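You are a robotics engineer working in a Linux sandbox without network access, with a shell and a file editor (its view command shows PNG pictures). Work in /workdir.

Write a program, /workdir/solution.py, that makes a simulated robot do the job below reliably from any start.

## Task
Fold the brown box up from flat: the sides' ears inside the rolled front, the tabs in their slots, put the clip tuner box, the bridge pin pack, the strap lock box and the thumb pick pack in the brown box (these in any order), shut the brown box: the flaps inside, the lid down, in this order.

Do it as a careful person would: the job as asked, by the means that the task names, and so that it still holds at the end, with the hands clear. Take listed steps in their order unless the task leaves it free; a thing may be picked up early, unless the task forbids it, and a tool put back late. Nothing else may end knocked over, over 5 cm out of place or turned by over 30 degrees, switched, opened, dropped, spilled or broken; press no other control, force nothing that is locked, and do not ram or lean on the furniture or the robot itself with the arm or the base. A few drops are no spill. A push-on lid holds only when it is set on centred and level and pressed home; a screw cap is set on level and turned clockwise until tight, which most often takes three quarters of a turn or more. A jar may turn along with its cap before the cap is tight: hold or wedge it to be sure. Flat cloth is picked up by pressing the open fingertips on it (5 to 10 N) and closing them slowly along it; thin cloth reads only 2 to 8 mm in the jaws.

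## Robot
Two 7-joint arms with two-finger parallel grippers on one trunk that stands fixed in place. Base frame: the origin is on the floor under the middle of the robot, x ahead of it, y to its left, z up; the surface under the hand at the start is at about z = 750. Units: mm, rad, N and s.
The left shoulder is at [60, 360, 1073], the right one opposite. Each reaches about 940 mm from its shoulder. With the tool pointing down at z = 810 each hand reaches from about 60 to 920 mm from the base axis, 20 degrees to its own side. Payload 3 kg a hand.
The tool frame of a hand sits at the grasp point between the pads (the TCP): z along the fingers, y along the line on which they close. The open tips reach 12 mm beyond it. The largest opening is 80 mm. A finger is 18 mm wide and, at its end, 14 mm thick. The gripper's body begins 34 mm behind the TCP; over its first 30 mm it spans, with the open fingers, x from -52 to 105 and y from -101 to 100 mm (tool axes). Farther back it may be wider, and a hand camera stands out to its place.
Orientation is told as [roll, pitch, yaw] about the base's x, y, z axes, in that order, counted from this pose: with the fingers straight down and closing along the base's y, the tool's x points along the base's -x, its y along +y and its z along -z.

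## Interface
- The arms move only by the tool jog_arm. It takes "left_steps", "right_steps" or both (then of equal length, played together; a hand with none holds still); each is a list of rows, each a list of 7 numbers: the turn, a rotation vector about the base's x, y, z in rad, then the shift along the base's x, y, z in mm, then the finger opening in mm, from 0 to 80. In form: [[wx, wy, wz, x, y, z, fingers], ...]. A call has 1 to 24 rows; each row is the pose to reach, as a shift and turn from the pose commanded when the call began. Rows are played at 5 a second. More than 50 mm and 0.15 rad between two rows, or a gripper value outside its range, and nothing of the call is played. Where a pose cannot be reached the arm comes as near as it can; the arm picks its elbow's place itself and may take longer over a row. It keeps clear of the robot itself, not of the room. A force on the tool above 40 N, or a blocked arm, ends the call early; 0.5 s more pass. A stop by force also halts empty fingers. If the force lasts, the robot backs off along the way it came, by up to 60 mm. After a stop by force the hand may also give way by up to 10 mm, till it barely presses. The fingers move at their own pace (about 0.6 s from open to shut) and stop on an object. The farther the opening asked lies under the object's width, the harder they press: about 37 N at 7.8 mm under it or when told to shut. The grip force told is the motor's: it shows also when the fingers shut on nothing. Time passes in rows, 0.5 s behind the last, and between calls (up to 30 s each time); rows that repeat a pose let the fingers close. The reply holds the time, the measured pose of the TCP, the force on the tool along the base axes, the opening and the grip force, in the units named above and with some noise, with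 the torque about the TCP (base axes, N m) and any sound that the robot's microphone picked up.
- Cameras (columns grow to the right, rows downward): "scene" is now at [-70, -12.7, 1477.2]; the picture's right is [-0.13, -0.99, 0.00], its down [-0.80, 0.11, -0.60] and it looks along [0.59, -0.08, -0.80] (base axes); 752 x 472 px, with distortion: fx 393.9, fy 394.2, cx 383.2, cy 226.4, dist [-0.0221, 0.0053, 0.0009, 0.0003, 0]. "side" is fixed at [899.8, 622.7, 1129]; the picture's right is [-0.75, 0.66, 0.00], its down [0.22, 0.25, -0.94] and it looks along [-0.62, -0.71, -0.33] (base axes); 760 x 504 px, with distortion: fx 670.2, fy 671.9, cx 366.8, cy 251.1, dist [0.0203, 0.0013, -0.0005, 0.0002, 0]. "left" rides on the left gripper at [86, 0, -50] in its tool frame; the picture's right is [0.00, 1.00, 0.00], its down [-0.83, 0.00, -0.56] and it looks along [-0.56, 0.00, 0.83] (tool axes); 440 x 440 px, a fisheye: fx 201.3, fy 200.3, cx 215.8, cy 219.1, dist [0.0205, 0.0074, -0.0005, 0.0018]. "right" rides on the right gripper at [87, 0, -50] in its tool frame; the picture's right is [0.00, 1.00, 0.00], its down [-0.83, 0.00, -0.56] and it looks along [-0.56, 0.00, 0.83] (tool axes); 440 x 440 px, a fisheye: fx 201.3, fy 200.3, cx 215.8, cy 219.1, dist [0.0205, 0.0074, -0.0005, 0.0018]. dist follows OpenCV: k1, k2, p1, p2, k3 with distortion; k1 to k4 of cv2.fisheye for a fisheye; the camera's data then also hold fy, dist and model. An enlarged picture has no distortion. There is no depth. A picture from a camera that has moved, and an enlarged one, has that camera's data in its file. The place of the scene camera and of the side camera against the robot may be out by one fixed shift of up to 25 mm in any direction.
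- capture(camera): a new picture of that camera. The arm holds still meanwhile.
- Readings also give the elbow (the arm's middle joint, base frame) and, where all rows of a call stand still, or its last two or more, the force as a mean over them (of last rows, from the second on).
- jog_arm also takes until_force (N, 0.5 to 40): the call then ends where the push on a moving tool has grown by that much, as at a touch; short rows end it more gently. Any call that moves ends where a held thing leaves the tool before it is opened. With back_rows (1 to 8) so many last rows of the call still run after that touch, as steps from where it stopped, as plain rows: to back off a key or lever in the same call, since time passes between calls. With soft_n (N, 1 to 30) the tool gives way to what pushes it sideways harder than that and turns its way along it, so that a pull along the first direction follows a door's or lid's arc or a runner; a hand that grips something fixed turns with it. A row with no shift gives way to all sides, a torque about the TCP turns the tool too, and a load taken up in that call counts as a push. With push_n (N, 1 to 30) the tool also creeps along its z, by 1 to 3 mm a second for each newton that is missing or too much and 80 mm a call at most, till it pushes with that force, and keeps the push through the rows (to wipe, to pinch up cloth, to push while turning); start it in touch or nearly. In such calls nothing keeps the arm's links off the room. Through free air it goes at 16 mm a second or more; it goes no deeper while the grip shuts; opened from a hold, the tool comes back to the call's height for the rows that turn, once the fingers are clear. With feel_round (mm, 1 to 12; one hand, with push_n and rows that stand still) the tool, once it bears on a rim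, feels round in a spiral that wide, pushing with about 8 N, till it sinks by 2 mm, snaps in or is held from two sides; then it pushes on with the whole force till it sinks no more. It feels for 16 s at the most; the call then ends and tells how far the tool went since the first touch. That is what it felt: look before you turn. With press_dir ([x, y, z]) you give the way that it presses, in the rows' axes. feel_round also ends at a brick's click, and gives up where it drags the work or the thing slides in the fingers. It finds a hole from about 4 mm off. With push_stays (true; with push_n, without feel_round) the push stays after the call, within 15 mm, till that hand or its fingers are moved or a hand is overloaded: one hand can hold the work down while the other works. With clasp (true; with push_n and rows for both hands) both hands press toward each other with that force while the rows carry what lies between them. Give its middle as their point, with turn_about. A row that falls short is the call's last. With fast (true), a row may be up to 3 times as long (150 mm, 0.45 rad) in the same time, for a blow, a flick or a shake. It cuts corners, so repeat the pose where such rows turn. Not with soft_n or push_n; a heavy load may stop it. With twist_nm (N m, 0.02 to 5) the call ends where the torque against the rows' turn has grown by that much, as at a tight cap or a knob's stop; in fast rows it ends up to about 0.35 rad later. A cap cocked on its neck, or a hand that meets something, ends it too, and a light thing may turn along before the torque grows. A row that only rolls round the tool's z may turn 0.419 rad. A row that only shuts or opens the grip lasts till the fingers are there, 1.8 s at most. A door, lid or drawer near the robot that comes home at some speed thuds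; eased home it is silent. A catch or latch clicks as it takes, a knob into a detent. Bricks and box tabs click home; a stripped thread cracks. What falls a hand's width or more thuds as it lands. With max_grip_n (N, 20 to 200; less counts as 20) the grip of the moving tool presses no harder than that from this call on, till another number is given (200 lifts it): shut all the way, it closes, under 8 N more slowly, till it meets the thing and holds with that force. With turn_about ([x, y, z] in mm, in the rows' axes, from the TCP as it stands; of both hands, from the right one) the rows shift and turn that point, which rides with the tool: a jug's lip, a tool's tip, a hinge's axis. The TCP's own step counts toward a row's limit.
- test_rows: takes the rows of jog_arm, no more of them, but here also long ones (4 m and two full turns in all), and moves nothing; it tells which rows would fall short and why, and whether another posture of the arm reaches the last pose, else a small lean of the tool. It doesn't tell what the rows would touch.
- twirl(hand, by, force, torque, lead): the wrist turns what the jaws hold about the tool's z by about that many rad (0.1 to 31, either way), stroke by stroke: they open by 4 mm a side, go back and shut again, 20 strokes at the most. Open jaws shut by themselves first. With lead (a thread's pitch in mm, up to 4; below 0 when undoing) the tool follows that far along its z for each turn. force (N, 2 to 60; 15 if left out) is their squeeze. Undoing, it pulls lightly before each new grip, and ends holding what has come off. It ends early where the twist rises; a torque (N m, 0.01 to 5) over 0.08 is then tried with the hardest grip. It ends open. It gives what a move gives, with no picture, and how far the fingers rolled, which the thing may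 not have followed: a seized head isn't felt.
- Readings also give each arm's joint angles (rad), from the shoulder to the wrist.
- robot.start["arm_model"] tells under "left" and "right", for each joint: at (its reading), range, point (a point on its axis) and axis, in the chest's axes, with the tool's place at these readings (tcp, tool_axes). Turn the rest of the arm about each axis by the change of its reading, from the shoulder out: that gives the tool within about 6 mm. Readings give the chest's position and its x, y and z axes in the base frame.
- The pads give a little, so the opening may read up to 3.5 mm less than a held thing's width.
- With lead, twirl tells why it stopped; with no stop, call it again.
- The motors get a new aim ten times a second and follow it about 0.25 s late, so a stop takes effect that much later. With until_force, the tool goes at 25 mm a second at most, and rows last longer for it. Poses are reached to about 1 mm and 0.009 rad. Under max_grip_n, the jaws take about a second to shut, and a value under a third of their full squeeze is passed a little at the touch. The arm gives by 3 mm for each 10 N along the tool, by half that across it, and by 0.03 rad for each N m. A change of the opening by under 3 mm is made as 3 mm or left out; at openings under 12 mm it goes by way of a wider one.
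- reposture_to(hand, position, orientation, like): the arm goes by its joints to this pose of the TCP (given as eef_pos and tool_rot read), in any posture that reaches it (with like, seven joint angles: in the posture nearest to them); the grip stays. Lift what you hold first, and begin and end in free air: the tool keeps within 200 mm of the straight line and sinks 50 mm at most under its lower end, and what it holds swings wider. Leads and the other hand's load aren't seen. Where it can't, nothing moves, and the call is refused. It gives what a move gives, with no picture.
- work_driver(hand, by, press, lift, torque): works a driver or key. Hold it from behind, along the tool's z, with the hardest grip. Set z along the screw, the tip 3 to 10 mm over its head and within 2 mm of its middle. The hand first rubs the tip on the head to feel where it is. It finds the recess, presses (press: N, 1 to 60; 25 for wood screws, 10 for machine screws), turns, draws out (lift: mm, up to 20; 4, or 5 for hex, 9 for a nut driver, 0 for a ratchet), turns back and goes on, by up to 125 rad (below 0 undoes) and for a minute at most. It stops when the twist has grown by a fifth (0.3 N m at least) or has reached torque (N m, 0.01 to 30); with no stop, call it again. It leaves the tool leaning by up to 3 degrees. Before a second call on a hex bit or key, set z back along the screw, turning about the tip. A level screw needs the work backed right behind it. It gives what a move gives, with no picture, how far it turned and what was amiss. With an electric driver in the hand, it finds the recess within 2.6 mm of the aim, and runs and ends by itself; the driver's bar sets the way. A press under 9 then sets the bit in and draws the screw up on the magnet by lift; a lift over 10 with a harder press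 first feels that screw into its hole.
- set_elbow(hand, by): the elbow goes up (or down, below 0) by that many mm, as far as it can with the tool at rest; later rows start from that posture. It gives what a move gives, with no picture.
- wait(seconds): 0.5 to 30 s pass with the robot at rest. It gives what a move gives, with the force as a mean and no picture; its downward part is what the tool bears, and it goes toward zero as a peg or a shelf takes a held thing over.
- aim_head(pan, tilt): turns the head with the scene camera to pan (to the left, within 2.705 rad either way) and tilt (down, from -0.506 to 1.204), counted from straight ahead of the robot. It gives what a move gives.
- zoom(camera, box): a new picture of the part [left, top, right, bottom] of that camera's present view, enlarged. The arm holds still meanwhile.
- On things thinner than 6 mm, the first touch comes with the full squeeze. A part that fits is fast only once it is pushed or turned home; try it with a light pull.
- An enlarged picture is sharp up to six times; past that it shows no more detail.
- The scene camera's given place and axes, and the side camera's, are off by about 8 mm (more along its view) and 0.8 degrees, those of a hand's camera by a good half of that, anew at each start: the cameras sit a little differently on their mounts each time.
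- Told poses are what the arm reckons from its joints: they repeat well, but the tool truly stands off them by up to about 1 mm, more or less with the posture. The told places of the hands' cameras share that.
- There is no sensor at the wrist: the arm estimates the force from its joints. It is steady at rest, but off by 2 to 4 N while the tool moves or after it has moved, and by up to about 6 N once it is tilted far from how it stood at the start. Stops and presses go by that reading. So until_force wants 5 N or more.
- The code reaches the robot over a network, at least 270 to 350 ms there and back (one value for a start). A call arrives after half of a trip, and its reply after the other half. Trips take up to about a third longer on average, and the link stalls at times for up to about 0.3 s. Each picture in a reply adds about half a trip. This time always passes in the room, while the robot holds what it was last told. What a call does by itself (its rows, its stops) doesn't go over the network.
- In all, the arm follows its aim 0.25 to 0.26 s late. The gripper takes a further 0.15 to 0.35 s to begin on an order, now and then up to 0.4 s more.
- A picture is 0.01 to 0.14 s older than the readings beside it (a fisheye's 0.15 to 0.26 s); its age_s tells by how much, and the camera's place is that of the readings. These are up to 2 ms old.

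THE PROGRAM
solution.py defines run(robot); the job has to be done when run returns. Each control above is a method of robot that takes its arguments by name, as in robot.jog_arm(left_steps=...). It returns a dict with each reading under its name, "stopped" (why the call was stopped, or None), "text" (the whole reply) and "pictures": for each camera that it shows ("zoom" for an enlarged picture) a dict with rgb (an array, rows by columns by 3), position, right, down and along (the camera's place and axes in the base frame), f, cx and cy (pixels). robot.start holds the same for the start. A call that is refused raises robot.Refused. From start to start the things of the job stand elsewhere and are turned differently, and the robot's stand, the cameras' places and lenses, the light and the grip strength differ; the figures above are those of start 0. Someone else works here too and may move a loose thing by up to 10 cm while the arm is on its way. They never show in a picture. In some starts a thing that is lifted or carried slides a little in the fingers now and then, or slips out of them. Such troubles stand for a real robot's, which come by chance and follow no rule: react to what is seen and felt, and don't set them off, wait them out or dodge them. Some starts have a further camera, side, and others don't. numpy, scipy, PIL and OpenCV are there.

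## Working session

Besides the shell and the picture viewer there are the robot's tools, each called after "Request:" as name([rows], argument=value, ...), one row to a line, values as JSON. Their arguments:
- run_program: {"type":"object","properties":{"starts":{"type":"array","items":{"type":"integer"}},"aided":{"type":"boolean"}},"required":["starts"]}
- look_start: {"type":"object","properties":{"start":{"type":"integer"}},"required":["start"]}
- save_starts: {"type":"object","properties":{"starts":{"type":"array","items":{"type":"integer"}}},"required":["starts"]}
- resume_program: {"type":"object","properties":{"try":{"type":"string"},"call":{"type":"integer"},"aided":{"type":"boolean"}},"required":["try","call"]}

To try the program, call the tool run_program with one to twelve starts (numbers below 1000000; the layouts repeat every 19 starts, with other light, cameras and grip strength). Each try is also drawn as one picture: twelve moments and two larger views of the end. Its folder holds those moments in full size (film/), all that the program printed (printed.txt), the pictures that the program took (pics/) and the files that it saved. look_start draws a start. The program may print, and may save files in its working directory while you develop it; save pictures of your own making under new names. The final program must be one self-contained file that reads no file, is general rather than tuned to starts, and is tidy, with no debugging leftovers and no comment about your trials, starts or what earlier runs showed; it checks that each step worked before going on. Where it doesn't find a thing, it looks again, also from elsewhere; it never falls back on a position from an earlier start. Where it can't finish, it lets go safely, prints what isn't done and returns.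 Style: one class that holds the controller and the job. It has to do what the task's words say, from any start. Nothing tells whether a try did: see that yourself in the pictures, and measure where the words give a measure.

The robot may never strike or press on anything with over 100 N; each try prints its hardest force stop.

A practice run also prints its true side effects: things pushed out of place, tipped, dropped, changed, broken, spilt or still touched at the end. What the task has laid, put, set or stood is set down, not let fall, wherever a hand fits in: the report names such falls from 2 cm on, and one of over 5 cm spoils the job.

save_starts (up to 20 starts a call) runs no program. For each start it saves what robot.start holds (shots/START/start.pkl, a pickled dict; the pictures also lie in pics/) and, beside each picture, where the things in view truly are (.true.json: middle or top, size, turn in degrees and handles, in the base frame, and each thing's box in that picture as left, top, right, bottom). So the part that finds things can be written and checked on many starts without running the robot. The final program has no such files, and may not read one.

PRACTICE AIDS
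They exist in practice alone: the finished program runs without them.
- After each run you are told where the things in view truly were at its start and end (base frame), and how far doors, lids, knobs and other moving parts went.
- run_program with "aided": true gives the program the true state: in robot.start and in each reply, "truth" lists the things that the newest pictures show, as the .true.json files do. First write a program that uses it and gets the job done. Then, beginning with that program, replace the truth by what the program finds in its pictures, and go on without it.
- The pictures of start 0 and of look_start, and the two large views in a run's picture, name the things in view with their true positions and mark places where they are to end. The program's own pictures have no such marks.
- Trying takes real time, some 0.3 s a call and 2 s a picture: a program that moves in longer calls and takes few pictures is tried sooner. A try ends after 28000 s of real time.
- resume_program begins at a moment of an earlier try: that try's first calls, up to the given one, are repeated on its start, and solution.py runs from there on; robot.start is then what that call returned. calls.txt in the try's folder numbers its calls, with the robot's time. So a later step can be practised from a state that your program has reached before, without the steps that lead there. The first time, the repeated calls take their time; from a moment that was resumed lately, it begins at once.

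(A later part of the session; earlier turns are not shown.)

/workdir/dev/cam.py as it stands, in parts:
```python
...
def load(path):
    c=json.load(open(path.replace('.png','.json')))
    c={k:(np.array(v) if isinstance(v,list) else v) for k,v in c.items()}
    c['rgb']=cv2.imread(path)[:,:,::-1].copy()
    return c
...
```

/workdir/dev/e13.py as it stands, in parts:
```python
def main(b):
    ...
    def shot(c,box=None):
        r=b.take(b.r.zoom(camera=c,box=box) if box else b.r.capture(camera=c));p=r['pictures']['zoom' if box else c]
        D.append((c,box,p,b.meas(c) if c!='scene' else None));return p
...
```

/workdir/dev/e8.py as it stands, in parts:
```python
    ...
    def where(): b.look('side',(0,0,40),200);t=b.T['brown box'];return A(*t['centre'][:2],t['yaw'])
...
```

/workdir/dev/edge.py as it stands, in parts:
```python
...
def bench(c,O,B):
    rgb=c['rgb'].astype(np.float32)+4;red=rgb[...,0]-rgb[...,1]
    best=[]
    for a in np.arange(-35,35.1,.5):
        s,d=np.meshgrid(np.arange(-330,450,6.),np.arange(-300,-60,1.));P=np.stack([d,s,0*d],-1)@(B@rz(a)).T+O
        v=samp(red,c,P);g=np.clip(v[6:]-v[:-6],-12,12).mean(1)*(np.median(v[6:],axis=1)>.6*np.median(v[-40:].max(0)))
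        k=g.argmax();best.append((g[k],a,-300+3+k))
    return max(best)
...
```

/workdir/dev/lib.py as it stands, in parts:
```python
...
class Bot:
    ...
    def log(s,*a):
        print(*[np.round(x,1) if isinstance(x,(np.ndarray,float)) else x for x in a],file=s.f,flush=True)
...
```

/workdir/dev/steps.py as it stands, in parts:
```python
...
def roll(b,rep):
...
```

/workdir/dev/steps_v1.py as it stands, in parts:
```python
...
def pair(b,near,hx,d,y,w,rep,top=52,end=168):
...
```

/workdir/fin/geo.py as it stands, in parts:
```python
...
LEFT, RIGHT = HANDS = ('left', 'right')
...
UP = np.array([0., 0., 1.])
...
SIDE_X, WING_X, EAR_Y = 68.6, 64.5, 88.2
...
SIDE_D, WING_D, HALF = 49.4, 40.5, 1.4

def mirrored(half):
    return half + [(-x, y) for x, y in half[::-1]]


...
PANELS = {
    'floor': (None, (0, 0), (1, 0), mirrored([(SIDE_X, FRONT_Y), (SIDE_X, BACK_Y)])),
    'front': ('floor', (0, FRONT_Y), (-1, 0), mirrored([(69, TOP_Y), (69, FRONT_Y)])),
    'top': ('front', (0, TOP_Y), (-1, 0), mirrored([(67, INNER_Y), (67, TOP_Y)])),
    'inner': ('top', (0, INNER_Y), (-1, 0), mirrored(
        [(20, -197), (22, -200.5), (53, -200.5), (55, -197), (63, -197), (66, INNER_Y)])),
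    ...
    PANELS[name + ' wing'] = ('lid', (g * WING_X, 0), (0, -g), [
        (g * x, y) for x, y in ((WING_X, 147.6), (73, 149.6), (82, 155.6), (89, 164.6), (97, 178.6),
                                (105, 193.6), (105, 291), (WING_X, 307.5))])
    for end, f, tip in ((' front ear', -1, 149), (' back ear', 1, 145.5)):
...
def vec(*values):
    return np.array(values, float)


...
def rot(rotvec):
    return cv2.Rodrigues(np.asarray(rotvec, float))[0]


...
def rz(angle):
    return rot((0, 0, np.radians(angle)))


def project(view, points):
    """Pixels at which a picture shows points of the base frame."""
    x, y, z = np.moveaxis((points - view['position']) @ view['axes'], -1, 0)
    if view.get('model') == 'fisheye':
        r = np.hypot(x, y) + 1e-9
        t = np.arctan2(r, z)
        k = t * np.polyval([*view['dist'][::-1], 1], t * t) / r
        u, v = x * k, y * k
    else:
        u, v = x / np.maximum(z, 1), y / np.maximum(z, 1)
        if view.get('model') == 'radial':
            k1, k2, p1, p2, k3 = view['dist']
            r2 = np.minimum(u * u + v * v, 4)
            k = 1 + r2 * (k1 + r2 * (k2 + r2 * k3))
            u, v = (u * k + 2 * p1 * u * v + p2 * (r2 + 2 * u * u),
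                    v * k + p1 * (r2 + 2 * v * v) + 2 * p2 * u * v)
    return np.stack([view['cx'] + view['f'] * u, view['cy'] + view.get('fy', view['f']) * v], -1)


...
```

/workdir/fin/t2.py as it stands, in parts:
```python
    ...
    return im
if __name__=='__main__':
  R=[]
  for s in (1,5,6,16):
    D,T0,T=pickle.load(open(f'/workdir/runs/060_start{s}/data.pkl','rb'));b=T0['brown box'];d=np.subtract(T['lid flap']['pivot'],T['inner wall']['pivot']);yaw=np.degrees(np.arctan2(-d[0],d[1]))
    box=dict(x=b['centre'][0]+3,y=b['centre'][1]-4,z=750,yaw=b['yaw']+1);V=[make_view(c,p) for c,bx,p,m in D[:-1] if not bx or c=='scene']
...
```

View /tmp/v.png

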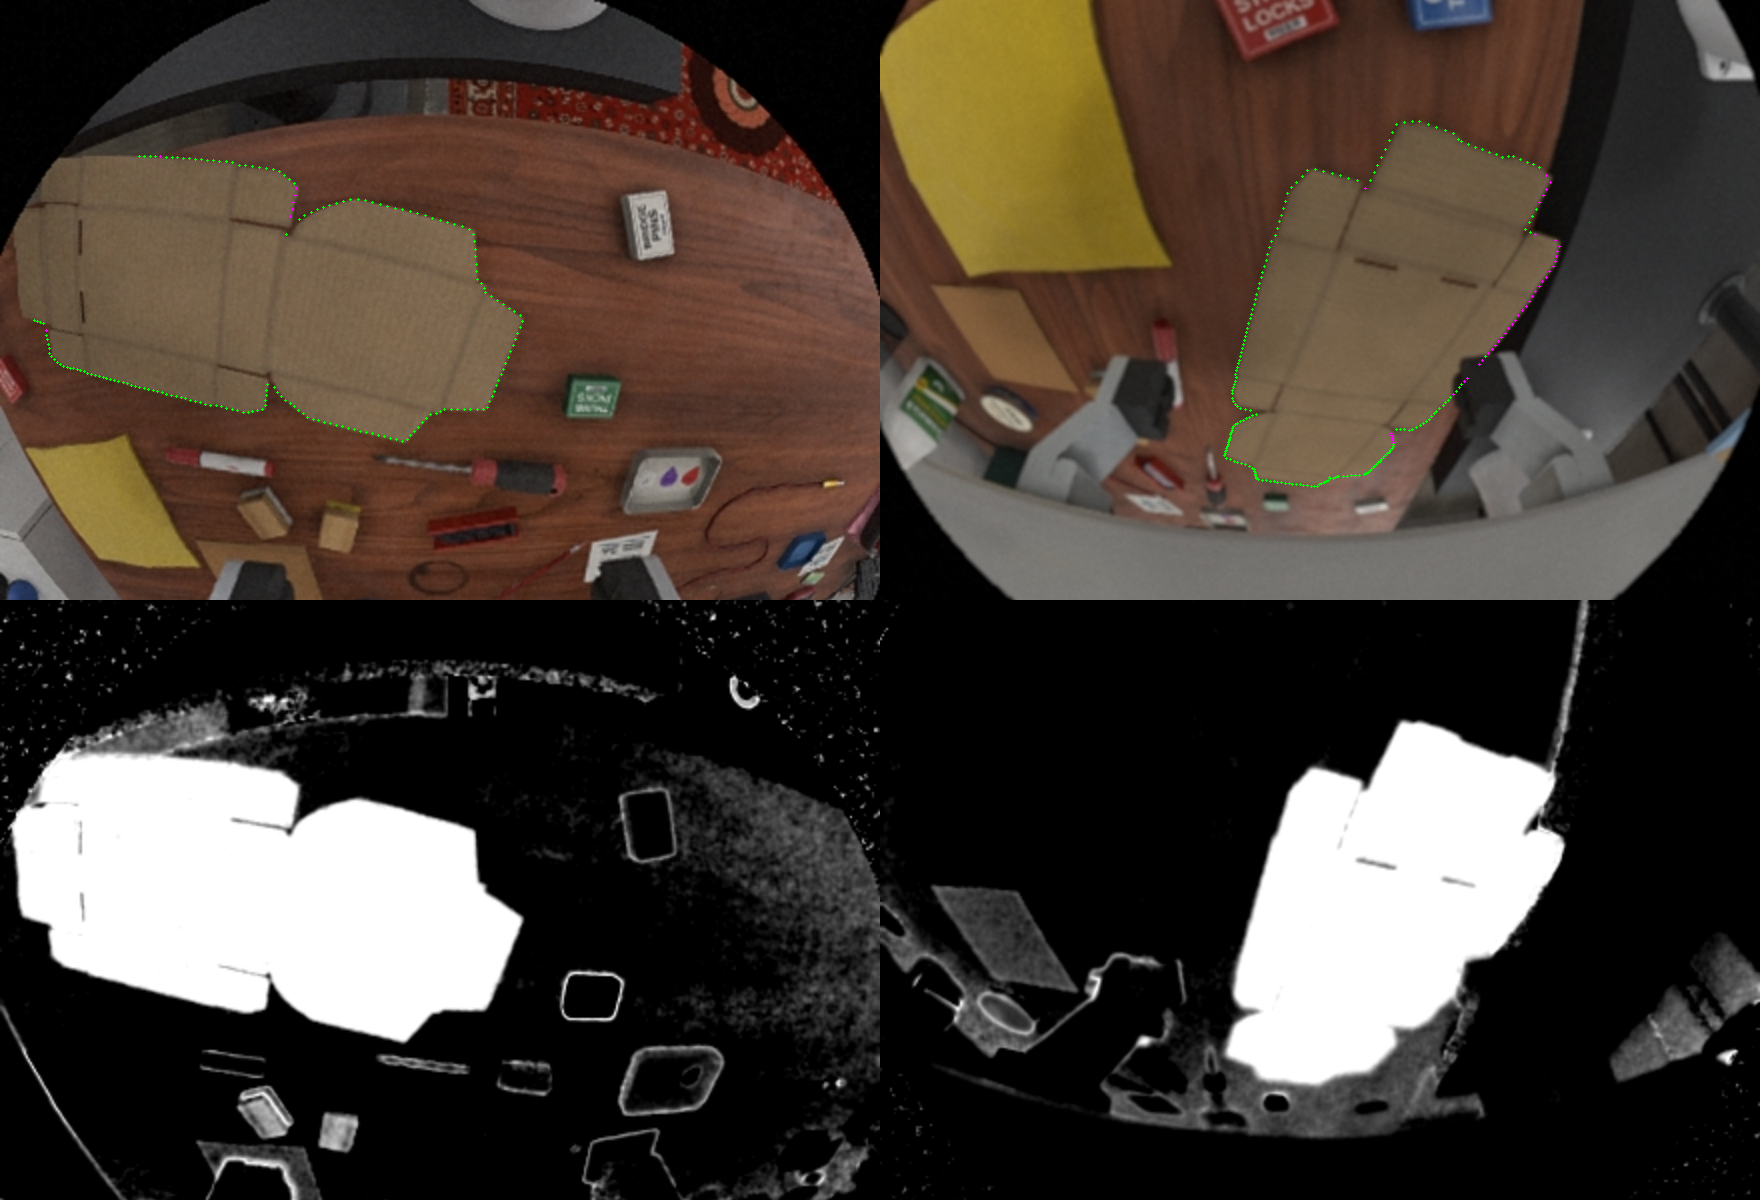

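```bash
cd /workdir/fin; python3 - <<'E'
s=open('geo.py').read()
s=s.replace("((WING_X, 147.6), (73, 149.6), (82, 155.6), (89, 164.6), (97, 178.6),\n                                (105, 193.6), (105, 291), (WING_X, 307.5))","((WING_X, 147.6), (73, 149.6), (82, 155.6), (89.6, 164.2), (98, 178),\n                                (105.4, 193.6), (105.4, 291.2), (WING_X, 307.8))")
s=s[:s.index("def project(")]
s=s.replace("\n\ndef mirrored",'''
BENCH_Z = 750

# name: (length, width, height), colour against white, size along y in the box, place in the box
GOODS = {
    'clip tuner box': ((62, 45, 18), (-.24, -.31), 45, (-22, -32)),
    'bridge pin pack': ((55, 36, 16), (0, .02), 55, (36, -27)),
    'thumb pick pack': ((50, 40, 17), (-.22, .12), 50, (-34, 35)),
    'strap lock box': ((56, 42, 18), (.48, .02), 42, (25, 39)),
}

# Colours as log ratios (red/green, green/blue), and how far each camera may sit off its told place.
WOOD, CARD_FROM_WOOD, WHITE_FROM_CARD = (.46, .31), (-.28, -.02), (-.15, -.26)
CAMERA_ERROR = {'scene': np.array([16, 16, 18, .8, .8, .8]),
                LEFT: np.array([4, 4, 7, .5, .5, .5]), RIGHT: np.array([4, 4, 7, .5, .5, .5])}


def mirrored''',1)
open('geo.py','w').write(s.rstrip()+'\n')
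E
cat > see.py <<'E'


# ---------------------------------------------------------------- the model of the box

def border(outline, step):
    """Points along an outline, each with the direction of its edge and the panel's normal."""
    corners = np.array([(x, y, HALF) for x, y in outline])
    rows = []
    for a, b in zip(corners, np.roll(corners, -1, 0)):
        length = np.linalg.norm(b - a)
        count = max(1, round(length / step))
        rows += [(a + (b - a) * (i + .5) / count, (b - a) / length, UP) for i in range(count)]
    return np.array(rows)


def polygon(outline):
    """An outline with extra corners, so that it bends with a fisheye's picture."""
    corners = np.array([(x, y, HALF) for x, y in outline])
    return np.concatenate([np.linspace(a, b, 1 + int(np.linalg.norm(b - a) / 25), endpoint=False)
                           for a, b in zip(corners, np.roll(corners, -1, 0))])


BORDERS = {name: border(panel[3], 6) for name, panel in PANELS.items()}
POLYGONS = {name: polygon(panel[3]) for name, panel in PANELS.items()}


def panel_frames(box):
    """For each panel the turn and shift that take it from flat to its place in the base frame.

    A box is a dict of x, y, yaw and the angles of the panels that are folded.
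    """
    frames = {None: (rz(box['yaw']), vec(box['x'], box['y'], BENCH_Z))}
    for name, (parent, point, axis, _) in PANELS.items():
        turn = rot(np.radians(box.get(name, 0)) * vec(*axis, 0))
        axes, shift = frames[parent]
        point = vec(*point, HALF)
        frames[name] = axes @ turn, shift + axes @ (point - turn @ point)
    return frames


def box_borders(box):
    """Places, edge directions and normals of the border points of all panels."""
    frames = panel_frames(box)
    rows = np.concatenate([points @ frames[name][0].T + (frames[name][1], (0, 0, 0), (0, 0, 0))
                           for name, points in BORDERS.items()])
    return np.moveaxis(rows, 1, 0)


def box_polygons(box):
    frames = panel_frames(box)
    return [points @ frames[name][0].T + frames[name][1] for name, points in POLYGONS.items()]


def to_base(frame, points):
    return np.asarray(points, float) @ rz(frame['yaw']).T + (frame['x'], frame['y'], BENCH_Z)


def to_frame(frame, points):
    return (np.asarray(points, float) - (frame['x'], frame['y'], BENCH_Z)) @ rz(frame['yaw'])


def rectangle(x0, x1, y0, y1, z=0):
    return vec((x0, y0, z), (x1, y0, z), (x1, y1, z), (x0, y1, z))


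def good_corners(name, place, z=0):
    length, width, _ = GOODS[name][0]
    return to_base(place, rectangle(-length / 2, length / 2, -width / 2, width / 2, z))


# ---------------------------------------------------------------- pictures

def project(view, points):
    """Pixels at which a picture shows points of the base frame."""
    x, y, z = np.moveaxis((points - view['position']) @ view['axes'], -1, 0)
    if view.get('model') == 'fisheye':
        r = np.hypot(x, y) + 1e-9
        t = np.arctan2(r, z)
        k = t * np.polyval([*view['dist'][::-1], 1], t * t) / r
        u, v = x * k, y * k
    else:
        u, v = x / np.maximum(z, 1), y / np.maximum(z, 1)
        if view.get('model') == 'radial':
            k1, k2, p1, p2, k3 = view['dist']
            r2 = np.minimum(u * u + v * v, 4)
            k = 1 + r2 * (k1 + r2 * (k2 + r2 * k3))
            u, v = (u * k + 2 * p1 * u * v + p2 * (r2 + 2 * u * u),
                    v * k + p1 * (r2 + 2 * v * v) + 2 * p2 * u * v)
    return np.stack([view['cx'] + view['f'] * u, view['cy'] + view.get('fy', view['f']) * v], -1)


def sample(image, pixels):
    values = cv2.remap(image, pixels.reshape(len(pixels), -1, 2).astype(np.float32), None, cv2.INTER_LINEAR)
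    return values.reshape(pixels.shape[:-1] + image.shape[2:])


def paint(shape, polygons):
    mask = np.zeros(shape[:2], np.uint8)
    for corners in polygons:
        cv2.fillPoly(mask, [np.clip(corners * 16, -1e5, 1e5).round().astype(np.int32)], 1, shift=4)
    return mask.astype(np.float32)


def chroma(rgb):
    """Log ratios red/green and green/blue, which shade leaves nearly unchanged."""
    logs = np.log(rgb + 3)
    return logs[..., :2] - logs[..., 1:]


def likeness(colours, colour, limit=.25):
    return np.clip(1.2 * (1 - np.linalg.norm(colours - colour, axis=-1) / limit), 0, 1).astype(np.float32)


def commonest(colours, guess, radius):
    """The middle of the cluster of colours next to the guess."""
    for limit in (radius, radius * .7, radius * .5):
        near = colours[np.linalg.norm(colours - guess, axis=1) < limit]
        if len(near) > 100:
            guess = np.median(near, 0)
    return vec(*guess)


def make_view(camera, picture, card=None):
    """A picture with its camera, and maps of where it shows board, bench or something else."""
    view = {key: picture[key] for key in ('f', 'fy', 'cx', 'cy', 'model', 'dist') if key in picture}
    rgb = cv2.GaussianBlur(picture['rgb'].astype(np.float32), (0, 0), .7)
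    rows, columns = np.indices(rgb.shape[:2])
    seen = np.ones(rgb.shape[:2], bool)
    if camera in HANDS:
        seen = ((np.hypot(columns - view['cx'], rows - view['cy']) < .475 * len(rgb))
                & (rows < view['cy'] + .65 * view['f']))
    colours, lit = chroma(rgb), seen & (rgb.max(2) > 30)
    some = colours[::2, ::2][lit[::2, ::2]]
    if card is None:
        card = commonest(some, commonest(some, WOOD, .2) + CARD_FROM_WOOD, .09)
    wood = card - CARD_FROM_WOOD
    share = np.clip((colours - card) @ (wood - card) / np.sum((wood - card) ** 2), 0, 1.2)
    other = np.clip(np.linalg.norm(colours - card - share[..., None] * (wood - card), axis=-1) / .12 - .7, 0, 1)
    view.update(camera=camera, position=vec(*picture['position']), rgb=rgb, colour=card,
                axes=np.array([picture['right'], picture['down'], picture['along']], float).T,
                card=likeness(colours, card) * lit, wood=((1 - other) * (share > .5) * lit).astype(np.float32),
                other=(other * seen).astype(np.float32), seen=seen.astype(np.float32))
    return view


def corrected(view, error):
    """The view with its camera shifted and turned in its own axes."""
    return {**view, 'position': view['position'] + view['axes'] @ error[:3],
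            'axes': view['axes'] @ rot(np.radians(error[3:]))}


def grid(frame, xs, ys, z=0):
    """Points of a level plane in the base frame; rows go along the frame's y, columns along its x."""
    x, y = np.meshgrid(xs, ys)
    return to_base(frame, np.stack([x, y, np.full(x.shape, z)], -1))


def box_mask(view, box):
    return paint(view['seen'].shape, [project(view, points) for points in box_polygons(box)])


def search_box(views, box, reach, turn, step=5):
    """The place, within reach and turn of the given one, at which the box covers most board."""
    ticks = np.arange(-reach - 380, reach + 381, step)
    ground = grid(box, ticks, ticks)
    best = -np.inf, box
    maps = [sample(np.where(view['card'] > .5, view['card'], -view['wood'] - view['other'] / 4),
                   project(view, ground)) for view in views]
    for yaw in np.arange(-turn, turn + 1, 3):
        score = 0
        for view, board in zip(views, maps):
            shadows = [points + (points - view['position']) * ((points[:, 2:] - BENCH_Z) / (view['position'][2] - points[:, 2:]))
                       for points in box_polygons({**box, 'yaw': box['yaw'] + yaw})]
            size = 2 * (380 // step) + 1
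            shape = paint((size, size), [to_frame(box, points)[:, :2] / step + size // 2 for points in shadows])
            score = score + cv2.matchTemplate(board, 2 * shape - cv2.dilate(shape, np.ones((7, 7))), cv2.TM_CCORR)
        _, top, _, (column, row) = cv2.minMaxLoc(score)
        if top > best[0]:
            x, y, _ = to_base(box, (column * step - reach, row * step - reach, 0))
            best = top, {**box, 'x': x, 'y': y, 'yaw': box['yaw'] + yaw}
    return best[1]


def scan_panel(views, box, name, angles):
    """The angle of a panel at which the box covers most board and least bench."""
    maps = [view['card'] - view['wood'] for view in views]
    scores = [sum(np.sum(box_mask(view, {**box, name: angle}) * board) for view, board in zip(views, maps))
              - .5 * abs(angle - box.get(name, 0)) for angle in angles]
    return angles[np.argmax(scores)]


def match_edges(view, box, reach):
    """Pairs the box's outline with edges between board and bench within reach mm of it."""
    place, along, normal = box_borders(box)
    mask, pixels = box_mask(view, box), project(view, place)
    tangent = project(view, place + along) - pixels
    across = tangent[:, ::-1] * (1, -1) / (np.linalg.norm(tangent, axis=1, keepdims=True) + 1e-9)
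    ahead, behind = sample(mask, pixels + 2.5 * across), sample(mask, pixels - 2.5 * across)
    across *= np.where(ahead < behind, 1, -1)[:, None]
    face = HALF * np.sign(np.sum((project(view, place + normal) - pixels) * across, 1, keepdims=True))
    pixels = project(view, place + face * normal)
    span = np.clip(reach * view['f'] / np.linalg.norm(place - view['position'], axis=1), 1.5, 25)[:, None]
    steps = np.arange(-np.ceil(span.max()) - 3, np.ceil(span.max()) + 3.1, .5)
    lines = pixels[:, None] + steps[:, None] * across[:, None]
    drop = cv2.filter2D(sample(view['card'], lines), -1, vec(.5, 1, 1, 1, .5, 0, -.5, -1, -1, -1, -.5)[None] / 4)
    best = np.argmax(drop * (1 - .3 * np.abs(steps) / span) * (np.abs(steps) <= span), 1)
    low, peak, high = (drop[np.arange(len(best)), np.clip(best + k, 0, len(steps) - 1)] for k in (-1, 0, 1))
    offset = steps[best] + np.clip(.25 * (high - low) / np.maximum(2 * peak - low - high, 1e-3), -.5, .5)
    edges = pixels + offset[:, None] * across
    outline = (np.minimum(ahead, behind) < .05) & (np.maximum(ahead, behind) > .9)
    plain = np.minimum(*[sample(view['card'] + view['wood'], pixels + k * across) for k in (3, -3)]) > .6
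    found = np.flatnonzero(outline & (peak > .3) & (sample(view['wood'], edges + 3 * across) > .6))
    return found, face[found], edges[found], across[found], np.sum(outline & plain)


def fit_box(views, box, names, cameras=(), reaches=(14, 9, 6, 4, 3, 3)):
    """Fits the named values of the box, and corrections of the named cameras, to the views.

    Gives the box, the corrections and the share of the visible outline that agrees.
    """
    def unpack(values):
        errors = dict(zip(cameras, values[len(names):].reshape(-1, 6)))
        return ({**box, **dict(zip(names, values))}, errors,
                [corrected(view, errors.get(view['camera'], np.zeros(6))) for view in views])

    def misses(values):
        guess, _, seen = unpack(values)
        place, _, normal = box_borders(guess)
        return np.concatenate([np.sum((project(view, place[i] + face * normal[i]) - edges) * across, 1)
                               for view, (i, face, edges, across, _) in zip(seen, matches)])

    start = values = np.concatenate([[box.get(name, 0) for name in names], np.zeros(6 * len(cameras))])
    prior = np.concatenate([np.full(len(names), 15), *[CAMERA_ERROR[name] for name in cameras]]) ** -2.
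    for reach in reaches:
        guess, _, seen = unpack(values)
        matches = [match_edges(view, guess, reach) for view in seen]
        miss, step = misses(values), np.zeros(len(values))
        slopes = np.array([misses(values + unit / 10) - miss for unit in np.eye(len(values))]).T * 10
        for scale in (reach / 2, reach / 3, reach / 4, reach / 4):
            weighted = slopes.T / (2 + 2 * ((miss + slopes @ step) / scale) ** 2) ** 2
            step = -np.linalg.solve(weighted @ slopes + np.diag(prior), weighted @ miss + prior * (values - start))
        values = values + step
    agreeing = np.sum(np.abs(miss + slopes @ step) < 1.5)
    return *unpack(values)[:2], agreeing / max(60, sum(match[4] for match in matches))


def find_edge(views, box):
    """The bench's front edge: a frame on it, beside the box, with x pointing into the bench."""
    def scan(frame, yaws, xs):
        found = []
        for yaw in yaws:
            turned = {**frame, 'yaw': frame['yaw'] + yaw}
            points, rise = grid(turned, xs, np.arange(-280, 600, 8)), 0
            for view in views:
                pixels = project(view, points)
                wood, known = sample(view['wood'], pixels), sample(view['seen'] - view['card'], pixels) > .5
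                gap = round(3 / (xs[1] - xs[0])) + 1
                rise = rise + np.sum((wood[:, gap:] - wood[:, :-gap]) * known[:, gap:] * known[:, :-gap], 0)
            rise = np.convolve(rise, (1, 1, 1), 'same')
            x, y, _ = to_base(turned, ((xs[rise.argmax()] + xs[rise.argmax() + gap]) / 2, 0, 0))
            found.append((rise.max(), {**turned, 'x': x, 'y': y}))
        return max(found, key=lambda pair: pair[0])

    _, edge = scan(box, np.arange(-45, 46), np.arange(-400, 40, 4))
    return scan(edge, np.arange(-1.5, 1.6, .25), np.arange(-14, 15))


def find_good(view, name, around, reach, floor=0, step=2.5, turns=range(0, 180, 6)):
    """The best match for one of the goods lying within reach of a point: its score and its place."""
    (length, width, height), colour = GOODS[name][:2]
    frame, half = {'x': around[0], 'y': around[1], 'yaw': 0}, round(62 / step)
    ticks = np.arange(-half - round(reach / step), half + round(reach / step) + 1) * step
    pixels = project(view, grid(frame, ticks, ticks, floor + height))
    other, seen, rgb = (sample(view[key], pixels) for key in ('other', 'seen', 'rgb'))
    mean = cv2.blur(rgb, (round(30 / step) | 1,) * 2)
    off = np.linalg.norm(chroma(mean) - view['colour'] - WHITE_FROM_CARD - colour, axis=-1)
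    doubt = (np.maximum(off - .12, 0) * 3 + (mean.max(2) < 45))[half:-half, half:-half]
    sight = view['position'] - to_base(frame, (0, 0, floor))
    foot = np.clip(sight[:2] * height / sight[2], -18, 18)
    best = -np.inf, None
    for yaw in turns:
        top = (good_corners(name, {'x': 0, 'y': 0, 'yaw': yaw})[:, :2]).astype(np.float32)
        hull = cv2.convexHull(np.vstack([top, top + foot.astype(np.float32)]))[:, 0]
        shape = cv2.resize(paint((8 * half + 4,) * 2, [hull * 4 / step + 4 * half + 1.5]), None, fx=.25, fy=.25,
                           interpolation=cv2.INTER_AREA)
        ring = cv2.dilate(shape, np.ones((2 * round(7 / step) + 1,) * 2)) - shape
        rim = shape - cv2.erode(shape, np.ones((2 * round(7 / step) + 1,) * 2))
        kernel = (rim / rim.sum() + shape / shape.sum()) / 2 - ring / ring.sum()
        _, score, _, (column, row) = cv2.minMaxLoc(cv2.matchTemplate(other + (1 - seen) / 2, kernel, cv2.TM_CCORR) - doubt)
        if score > best[0]:
            best = score, {'x': around[0] + ticks[half + column], 'y': around[1] + ticks[half + row], 'yaw': yaw}
    if step > 1:
        return find_good(view, name, (best[1]['x'], best[1]['y']), 14, floor, 1, best[1]['yaw'] + np.arange(-12, 13, 1.5))
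    return best
E
cat geo.py see.py > P.py
cat > t3.py <<'E'
import pickle,sys,time,json,glob
from P import *
def tyaw(T):
    if 'lid flap' in T and 'inner wall' in T: d=np.subtract(T['lid flap']['pivot'],T['inner wall']['pivot']);return np.degrees(np.arctan2(-d[0],d[1]))
    return T['brown box']['yaw']
if __name__=='__main__':
  for s in range(19):
    S=pickle.load(open(f'/workdir/shots/{s}/start.pkl','rb'));T={t['name'].replace('brown box ',''):t for f in glob.glob(f'/workdir/shots/{s}/pics/*.true.json') for t in json.load(open(f))['things']}
    t=time.time();v=make_view('scene',S['pictures']['scene']);box=search_box([v],dict(x=500,y=-50,yaw=0),350,66);box,_,q=fit_box([v],box,['x','y','yaw']);b=T['brown box']
    print(s,np.round(v['colour'],2),np.round([box['x']-b['centre'][0],box['y']-b['centre'][1],box['yaw']-tyaw(T)]),round(q,2),round(time.time()-t,1),end=' ; ')
  print()
  for s in (1,5,6,16):
    D,T0,T=pickle.load(open(f'/workdir/runs/060_start{s}/data.pkl','rb'));b=T0['brown box']
    box=dict(x=b['centre'][0]+13,y=b['centre'][1]-24,yaw=b['yaw']+2);V=[make_view(c,p) for c,bx,p,m in D[:-1] if not bx and c!='scene']
    t=time.time();box=search_box(V[:2],box,120,30)
    f,E,q=fit_box(V,box,['x','y','yaw'],HANDS,(20,12,8,5,3,3));V=[corrected(v,E[v['camera']]) for v in V]
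    print(s,np.round([f['x']-b['centre'][0],f['y']-b['centre'][1],f['yaw']-tyaw(T)],2),round(q,2),round(time.time()-t,1),*[np.round(E[c],1) for c in E],[np.round(v['colour'],2).tolist() for v in V])
    g,e=find_edge(V[:2],f);print('  edge',round(g),{k:round(float(v),1) for k,v in e.items()},round(time.time()-t,1))
    for n in GOODS:
        o=[]
        for v in V:
            c=to_base(e,(170,-270 if v['camera']==RIGHT else 400,0));sc,p=find_good(v,n,c,230);o.append(f"{sc:.2f} ({p['x']-T[n]['centre'][0]:.0f},{p['y']-T[n]['centre'][1]:.0f},{(p['yaw']-T[n]['yaw']+90)%180-90:.0f})")
        print('  ',n,*o,round(time.time()-t,1))
E
python3 t3.py
```

```text
0 [0.2  0.32] [ 2. -6.  1.] 1.0 1.9 ; 1 [0.08 0.22] [ 9. -7.  1.] 0.88 1.7 ; 2 [0.2  0.33] [-11.  12.   0.] 1.01 1.6 ; 3 [0.16 0.26] [6. 4. 0.] 0.98 1.3 ; 4 [0.23 0.36] [10. -4.  0.] 0.76 1.4 ; 5 [0.21 0.29] [20.  5.  1.] 0.76 1.4 ; 6 [0.19 0.33] [ 9. -4.  0.] 0.8 1.4 ; 7 [0.2  0.33] [-2. -9. -0.] 0.65 1.4 ; 8 [0.14 0.28] [16. -8.  0.] 1.0 1.4 ; 9 [0.17 0.24] [5. 3. 2.] 0.62 1.4 ; 10 [0.17 0.27] [22.  7. -1.] 0.7 1.2 ; 11 [0.19 0.26] [12. 34.  2.] 1.01 1.3 ; 12 [0.23 0.33] [-16.   5.  -0.] 0.88 1.4 ; 13 [0.15 0.28] [-13. -12.   1.] 0.97 1.4 ; 14 [0.13 0.28] [  9. -26.  -0.] 0.89 1.4 ; 15 [0.2  0.35] [ 7. 21. -0.] 0.44 1.4 ; 16 [0.15 0.25] [22. -6.  0.] 0.96 1.5 ; 17 [0.18 0.26] [ 5. -7. -0.] 0.81 1.2 ; 18 [0.1  0.23] [-20.  -1.   1.] 0.92 1.3 ; 
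1 [0.43 0.85 0.1 ] 0.95 1.2 [ 1.3 -6.4  7.6  0.4 -0.   0.3] [ 0.5 -0.  11.8 -0.   0.1 -0.1] [[0.15, 0.26], [0.14, 0.26], [0.15, 0.26], [0.15, 0.27]]
  edge 109 {'x': 368.4, 'y': -79.4, 'yaw': 0.1} 1.9
   clip tuner box -0.25 (-33,702,-50) 0.71 (1,1,6) -0.34 (-30,696,-38) 0.74 (0,2,2) 3.1
   bridge pin pack 0.86 (2,-0,-2) 0.31 (113,-816,-81) 0.85 (0,-3,-2) 0.29 (-120,-636,9) 4.4
   thumb pick pack 0.84 (0,-1,-2) -0.03 (-43,-796,-79) 0.86 (-0,-3,-2) -0.11 (-275,-614,10) 5.6
   strap lock box 0.32 (60,602,-23) 0.68 (-0,2,1) 0.39 (72,646,-24) 0.79 (-1,2,1) 6.8
5 [0.91 1.13 0.3 ] 0.96 1.3 [-0.9 -0.   7.8  0.4  0.1  0.1] [ 0.2 -1.5  0.6 -0.1  0.2  0.3] [[0.19, 0.26], [0.18, 0.27], [0.19, 0.26], [0.18, 0.27]]
  edge 128 {'x': 216.9, 'y': 4.0, 'yaw': -0.2} 1.9
   clip tuner box -0.29 (-23,758,-78) 0.64 (2,2,8) -0.34 (-20,758,-80) 0.73 (0,2,2) 3.1
   bridge pin pack 0.86 (3,0,0) 0.36 (-121,-510,56) 0.88 (2,-0,0) 0.31 (87,-828,-15) 4.2
   thumb pick pack 0.82 (1,1,-4) 0.02 (-289,-482,-18) 0.85 (1,-2,0) -0.01 (33,-800,88) 5.5
   strap lock box 0.31 (144,678,56) 0.89 (2,3,0) 0.35 (142,671,56) 0.89 (-0,3,0) 6.7
6 [-0.56  0.62 -0.07] 0.92 1.4 [-0.4  1.3  6.5  0.1  0.1  0.3] [ 1.7  1.  -3.8 -0.  -0.1 -0. ] [[0.24, 0.37], [0.24, 0.36], [0.24, 0.37], [0.24, 0.37]]
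  edge 87 {'x': 317.4, 'y': -22.6, 'yaw': 0.6} 2.0
   clip tuner box -0.27 (80,679,17) 0.67 (2,0,0) -0.24 (79,679,16) 0.85 (1,2,0) 3.2
   bridge pin pack 0.87 (0,0,1) 0.34 (69,-826,80) 0.92 (-2,-1,1) 0.32 (-152,-656,-6) 4.3
   thumb pick pack 0.84 (-0,-1,0) -0.01 (-47,-795,-86) 0.86 (-2,-0,0) -0.08 (-268,-621,11) 5.6
   strap lock box 0.33 (104,632,-10) 0.84 (-1,1,-2) 0.35 (116,679,-10) 0.89 (1,2,-0) 6.9
16 [ 2.3   0.34 -0.12] 0.95 1.2 [ 1.6 -5.4  2.9  0.3  0.4 -0.2] [1.  1.5 9.3 0.1 0.1 0. ] [[0.17, 0.28], [0.14, 0.28], [0.17, 0.28], [0.14, 0.28]]
  edge 123 {'x': 475.2, 'y': 93.0, 'yaw': -44.5} 1.8
   clip tuner box -0.29 (523,440,31) 0.71 (6,-1,-2) -0.31 (527,441,46) 0.67 (6,2,1) 2.8
   bridge pin pack 0.88 (1,1,1) 0.35 (-435,-643,25) 0.92 (0,-1,-0) 0.28 (-473,-270,-72) 3.9
   thumb pick pack 0.88 (1,-0,2) 0.00 (-462,-523,71) 0.88 (1,0,2) -0.17 (-500,-152,-20) 4.9
   strap lock box 0.29 (546,443,-36) 0.76 (3,2,-1) 0.33 (539,436,-40) 0.86 (2,2,-1) 5.9
```

```bash
cd /workdir/fin; cat > t4.py <<'E'
import pickle,json,glob
from P import *
def dist(A,B):
    A=A[:,:2].astype(np.float32);B=B[:,:2].astype(np.float32)
    d=lambda P,Q:min(-cv2.pointPolygonTest(Q,(float(p[0]),float(p[1])),True) for a,b in zip(P,np.roll(P,1,0)) for p in np.linspace(a,b,8))
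    return min(d(A,B),d(B,A))
for s in range(19):
    T={t['name']:t for f in glob.glob(f'/workdir/shots/{s}/pics/*.true.json') for t in json.load(open(f))['things']}
    R={n:to_base(dict(x=t['centre'][0],y=t['centre'][1],yaw=t['yaw']),rectangle(-t['size'][0]/2,t['size'][0]/2,-t['size'][1]/2,t['size'][1]/2)) for n,t in T.items() if 'size' in t and 'centre' in t and 'brown' not in n and t['size'][2]>6}
    o=[]
    for n,g in GOODS.items():
        t=T[n];f=dict(x=t['centre'][0],y=t['centre'][1],yaw=t['yaw']+(0 if g[2]==g[0][0] else 90));h=g[2]/2+7+15.3
        F=to_base(f,rectangle(-h,h,-9,9));d,k=min((dist(F,R[k]),k) for k in R if k!=n);o.append(f'{n[:5]} {d:4.0f} {k[:6]}')
    print(s,' | '.join(o))
E
python3 t4.py
```

```text
0 clip    75 strap  | bridg   90 thumb  | thumb   83 bridge | strap   87 clip t
1 clip    60 strap  | bridg  126 thumb  | thumb   60 cross  | strap   50 clip t
2 clip   133 strap  | bridg  122 thumb  | thumb   96 bridge | strap  123 clip t
3 clip    73 strap  | bridg   62 thumb  | thumb   51 bridge | strap   71 clip t
4 clip    51 strap  | bridg   72 thumb  | thumb   69 bridge | strap   76 clip t
5 clip    21 strap  | bridg   98 thumb  | thumb   69 cross  | strap   58 clip t
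6 clip   107 strap  | bridg   74 thumb  | thumb   65 cross  | strap  101 clip t
7 clip   133 strap  | bridg  130 thumb  | thumb   55 cross  | strap  115 clip t
8 clip    11 strap  | bridg  115 thumb  | thumb   44 cross  | strap   11 clip t
9 clip    85 strap  | bridg   79 thumb  | thumb   48 bridge | strap   65 clip t
10 clip    68 strap  | bridg   78 thumb  | thumb   48 bridge | strap  103 clip t
11 clip    65 strap  | bridg   74 thumb  | thumb   74 bridge | strap   72 clip t
12 clip    -2 strap  | bridg   42 thumb  | thumb   20 bridge | strap   19 clip t
13 clip    61 strap  | bridg   70 thumb  | thumb   82 bridge | strap   99 clip t
14 clip    51 strap  | bridg   46 thumb  | thumb   47 bridge | strap   92 clip t
15 clip   116 strap  | bridg   72 thumb  | thumb   86 cross  | strap   99 clip t
16 clip   122 strap  | bridg   39 thumb  | thumb   53 bridge | strap  117 clip t
17 clip    60 strap  | bridg   66 thumb  | thumb   68 bridge | strap   42 clip t
18 clip    96 strap  | bridg  116 thumb  | thumb   65 cross  | strap  101 clip t
```

```bash
cd /workdir; ls; ls fin dev; cat fin/geo.py
```

```text
dev
fin
pics
runs
shots
solution.py
start0
dev:
cam.py
e1.py
e10.py
e11.py
e12.py
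e13.py
e2.py
e3.py
e4.py
e5.py
e6.py
e7.py
e8.py
e9.py
edge.py
edges.pkl
kin.py
lib.py
mk.sh
show.py
sizes.py
steps.py
steps_old.py
steps_v1.py
steps_v2.py

fin:
P.py
fit.py
geo.py
see.py
t1.py
t2.py
t3.py
t4.py
"""Folds a mailer box up from flat, packs four small goods into it and shuts it.

Box frame: origin under the middle of the box's floor, +y toward the lid, +x away from
the robot ("far"), z up from the bench.  Lengths are in mm, angles in degrees.
A pose is (position of the TCP, tool axes, finger opening).
"""
import cv2
import numpy as np
from scipy.spatial.transform import Rotation

LEFT, RIGHT = HANDS = ('left', 'right')
FAR, BACK, NEAR, FRONT = 0, 90, 180, -90        # bearings in the box frame
DOWN = np.diag([-1., 1., -1.])                  # tool axes with the fingers straight down
UP = np.array([0., 0., 1.])

# The blank: hinge lines, panel depths and half the thickness of the board.
SIDE_X, WING_X, EAR_Y = 68.6, 64.5, 88.2
FRONT_Y, TOP_Y, INNER_Y, BACK_Y, LID_Y, FLAP_Y = -91.7, -141.6, -148.5, 91.7, 141.6, 314.5
SIDE_D, WING_D, HALF = 49.4, 40.5, 1.4

BENCH_Z = 750

# name: (length, width, height), colour against white, size along y in the box, place in the box
GOODS = {
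    'clip tuner box': ((62, 45, 18), (-.24, -.31), 45, (-22, -32)),
    'bridge pin pack': ((55, 36, 16), (0, .02), 55, (36, -27)),
    'thumb pick pack': ((50, 40, 17), (-.22, .12), 50, (-34, 35)),
    'strap lock box': ((56, 42, 18), (.48, .02), 42, (25, 39)),
}

# Colours as log ratios (red/green, green/blue), and how far each camera may sit off its told place.
WOOD, CARD_FROM_WOOD, WHITE_FROM_CARD = (.46, .31), (-.28, -.02), (-.15, -.26)
CAMERA_ERROR = {'scene': np.array([16, 16, 18, .8, .8, .8]),
                LEFT: np.array([4, 4, 7, .5, .5, .5]), RIGHT: np.array([4, 4, 7, .5, .5, .5])}


def mirrored(half):
    return half + [(-x, y) for x, y in half[::-1]]


# name: (parent, point on the hinge, hinge axis, outline when flat)
PANELS = {
    'floor': (None, (0, 0), (1, 0), mirrored([(SIDE_X, FRONT_Y), (SIDE_X, BACK_Y)])),
    'front': ('floor', (0, FRONT_Y), (-1, 0), mirrored([(69, TOP_Y), (69, FRONT_Y)])),
    'top': ('front', (0, TOP_Y), (-1, 0), mirrored([(67, INNER_Y), (67, TOP_Y)])),
    'inner': ('top', (0, INNER_Y), (-1, 0), mirrored(
        [(20, -197), (22, -200.5), (53, -200.5), (55, -197), (63, -197), (66, INNER_Y)])),
    'back': ('floor', (0, BACK_Y), (1, 0), mirrored([(68, BACK_Y), (68, LID_Y)])),
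    'lid': ('back', (0, LID_Y), (1, 0), mirrored([(WING_X, LID_Y), (WING_X, FLAP_Y)])),
    'flap': ('lid', (0, FLAP_Y), (1, 0), mirrored([(59, FLAP_Y), (47.5, 356)])),
}
for name, g in (('far', 1), ('near', -1)):
    PANELS[name + ' side'] = ('floor', (g * SIDE_X, 0), (0, -g), [
        (g * x, y) for x, y in ((SIDE_X, -88), (118, -88), (118, 88), (SIDE_X, 88))])
    PANELS[name + ' wing'] = ('lid', (g * WING_X, 0), (0, -g), [
        (g * x, y) for x, y in ((WING_X, 147.6), (73, 149.6), (82, 155.6), (89.6, 164.2), (98, 178),
                                (105.4, 193.6), (105.4, 291.2), (WING_X, 307.8))])
    for end, f, tip in ((' front ear', -1, 149), (' back ear', 1, 145.5)):
        PANELS[name + end] = (name + ' side', (0, f * EAR_Y), (f, 0), [
            (g * x, f * y) for x, y in ((71.5, EAR_Y), (116.5, EAR_Y), (116.5, tip - 20),
                                        (106.5, tip), (71.5, tip))])


def vec(*values):
    return np.array(values, float)


def cos_sin(angle):
    return np.cos(np.radians(angle)), np.sin(np.radians(angle))


def rot(rotvec):
    return cv2.Rodrigues(np.asarray(rotvec, float))[0]


def rotvec(matrix):
    return Rotation.from_matrix(matrix).as_rotvec()


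def rx(angle):
    return rot((np.radians(angle), 0, 0))


def ry(angle):
    return rot((0, np.radians(angle), 0))


def rz(angle):
    return rot((0, 0, np.radians(angle)))
```

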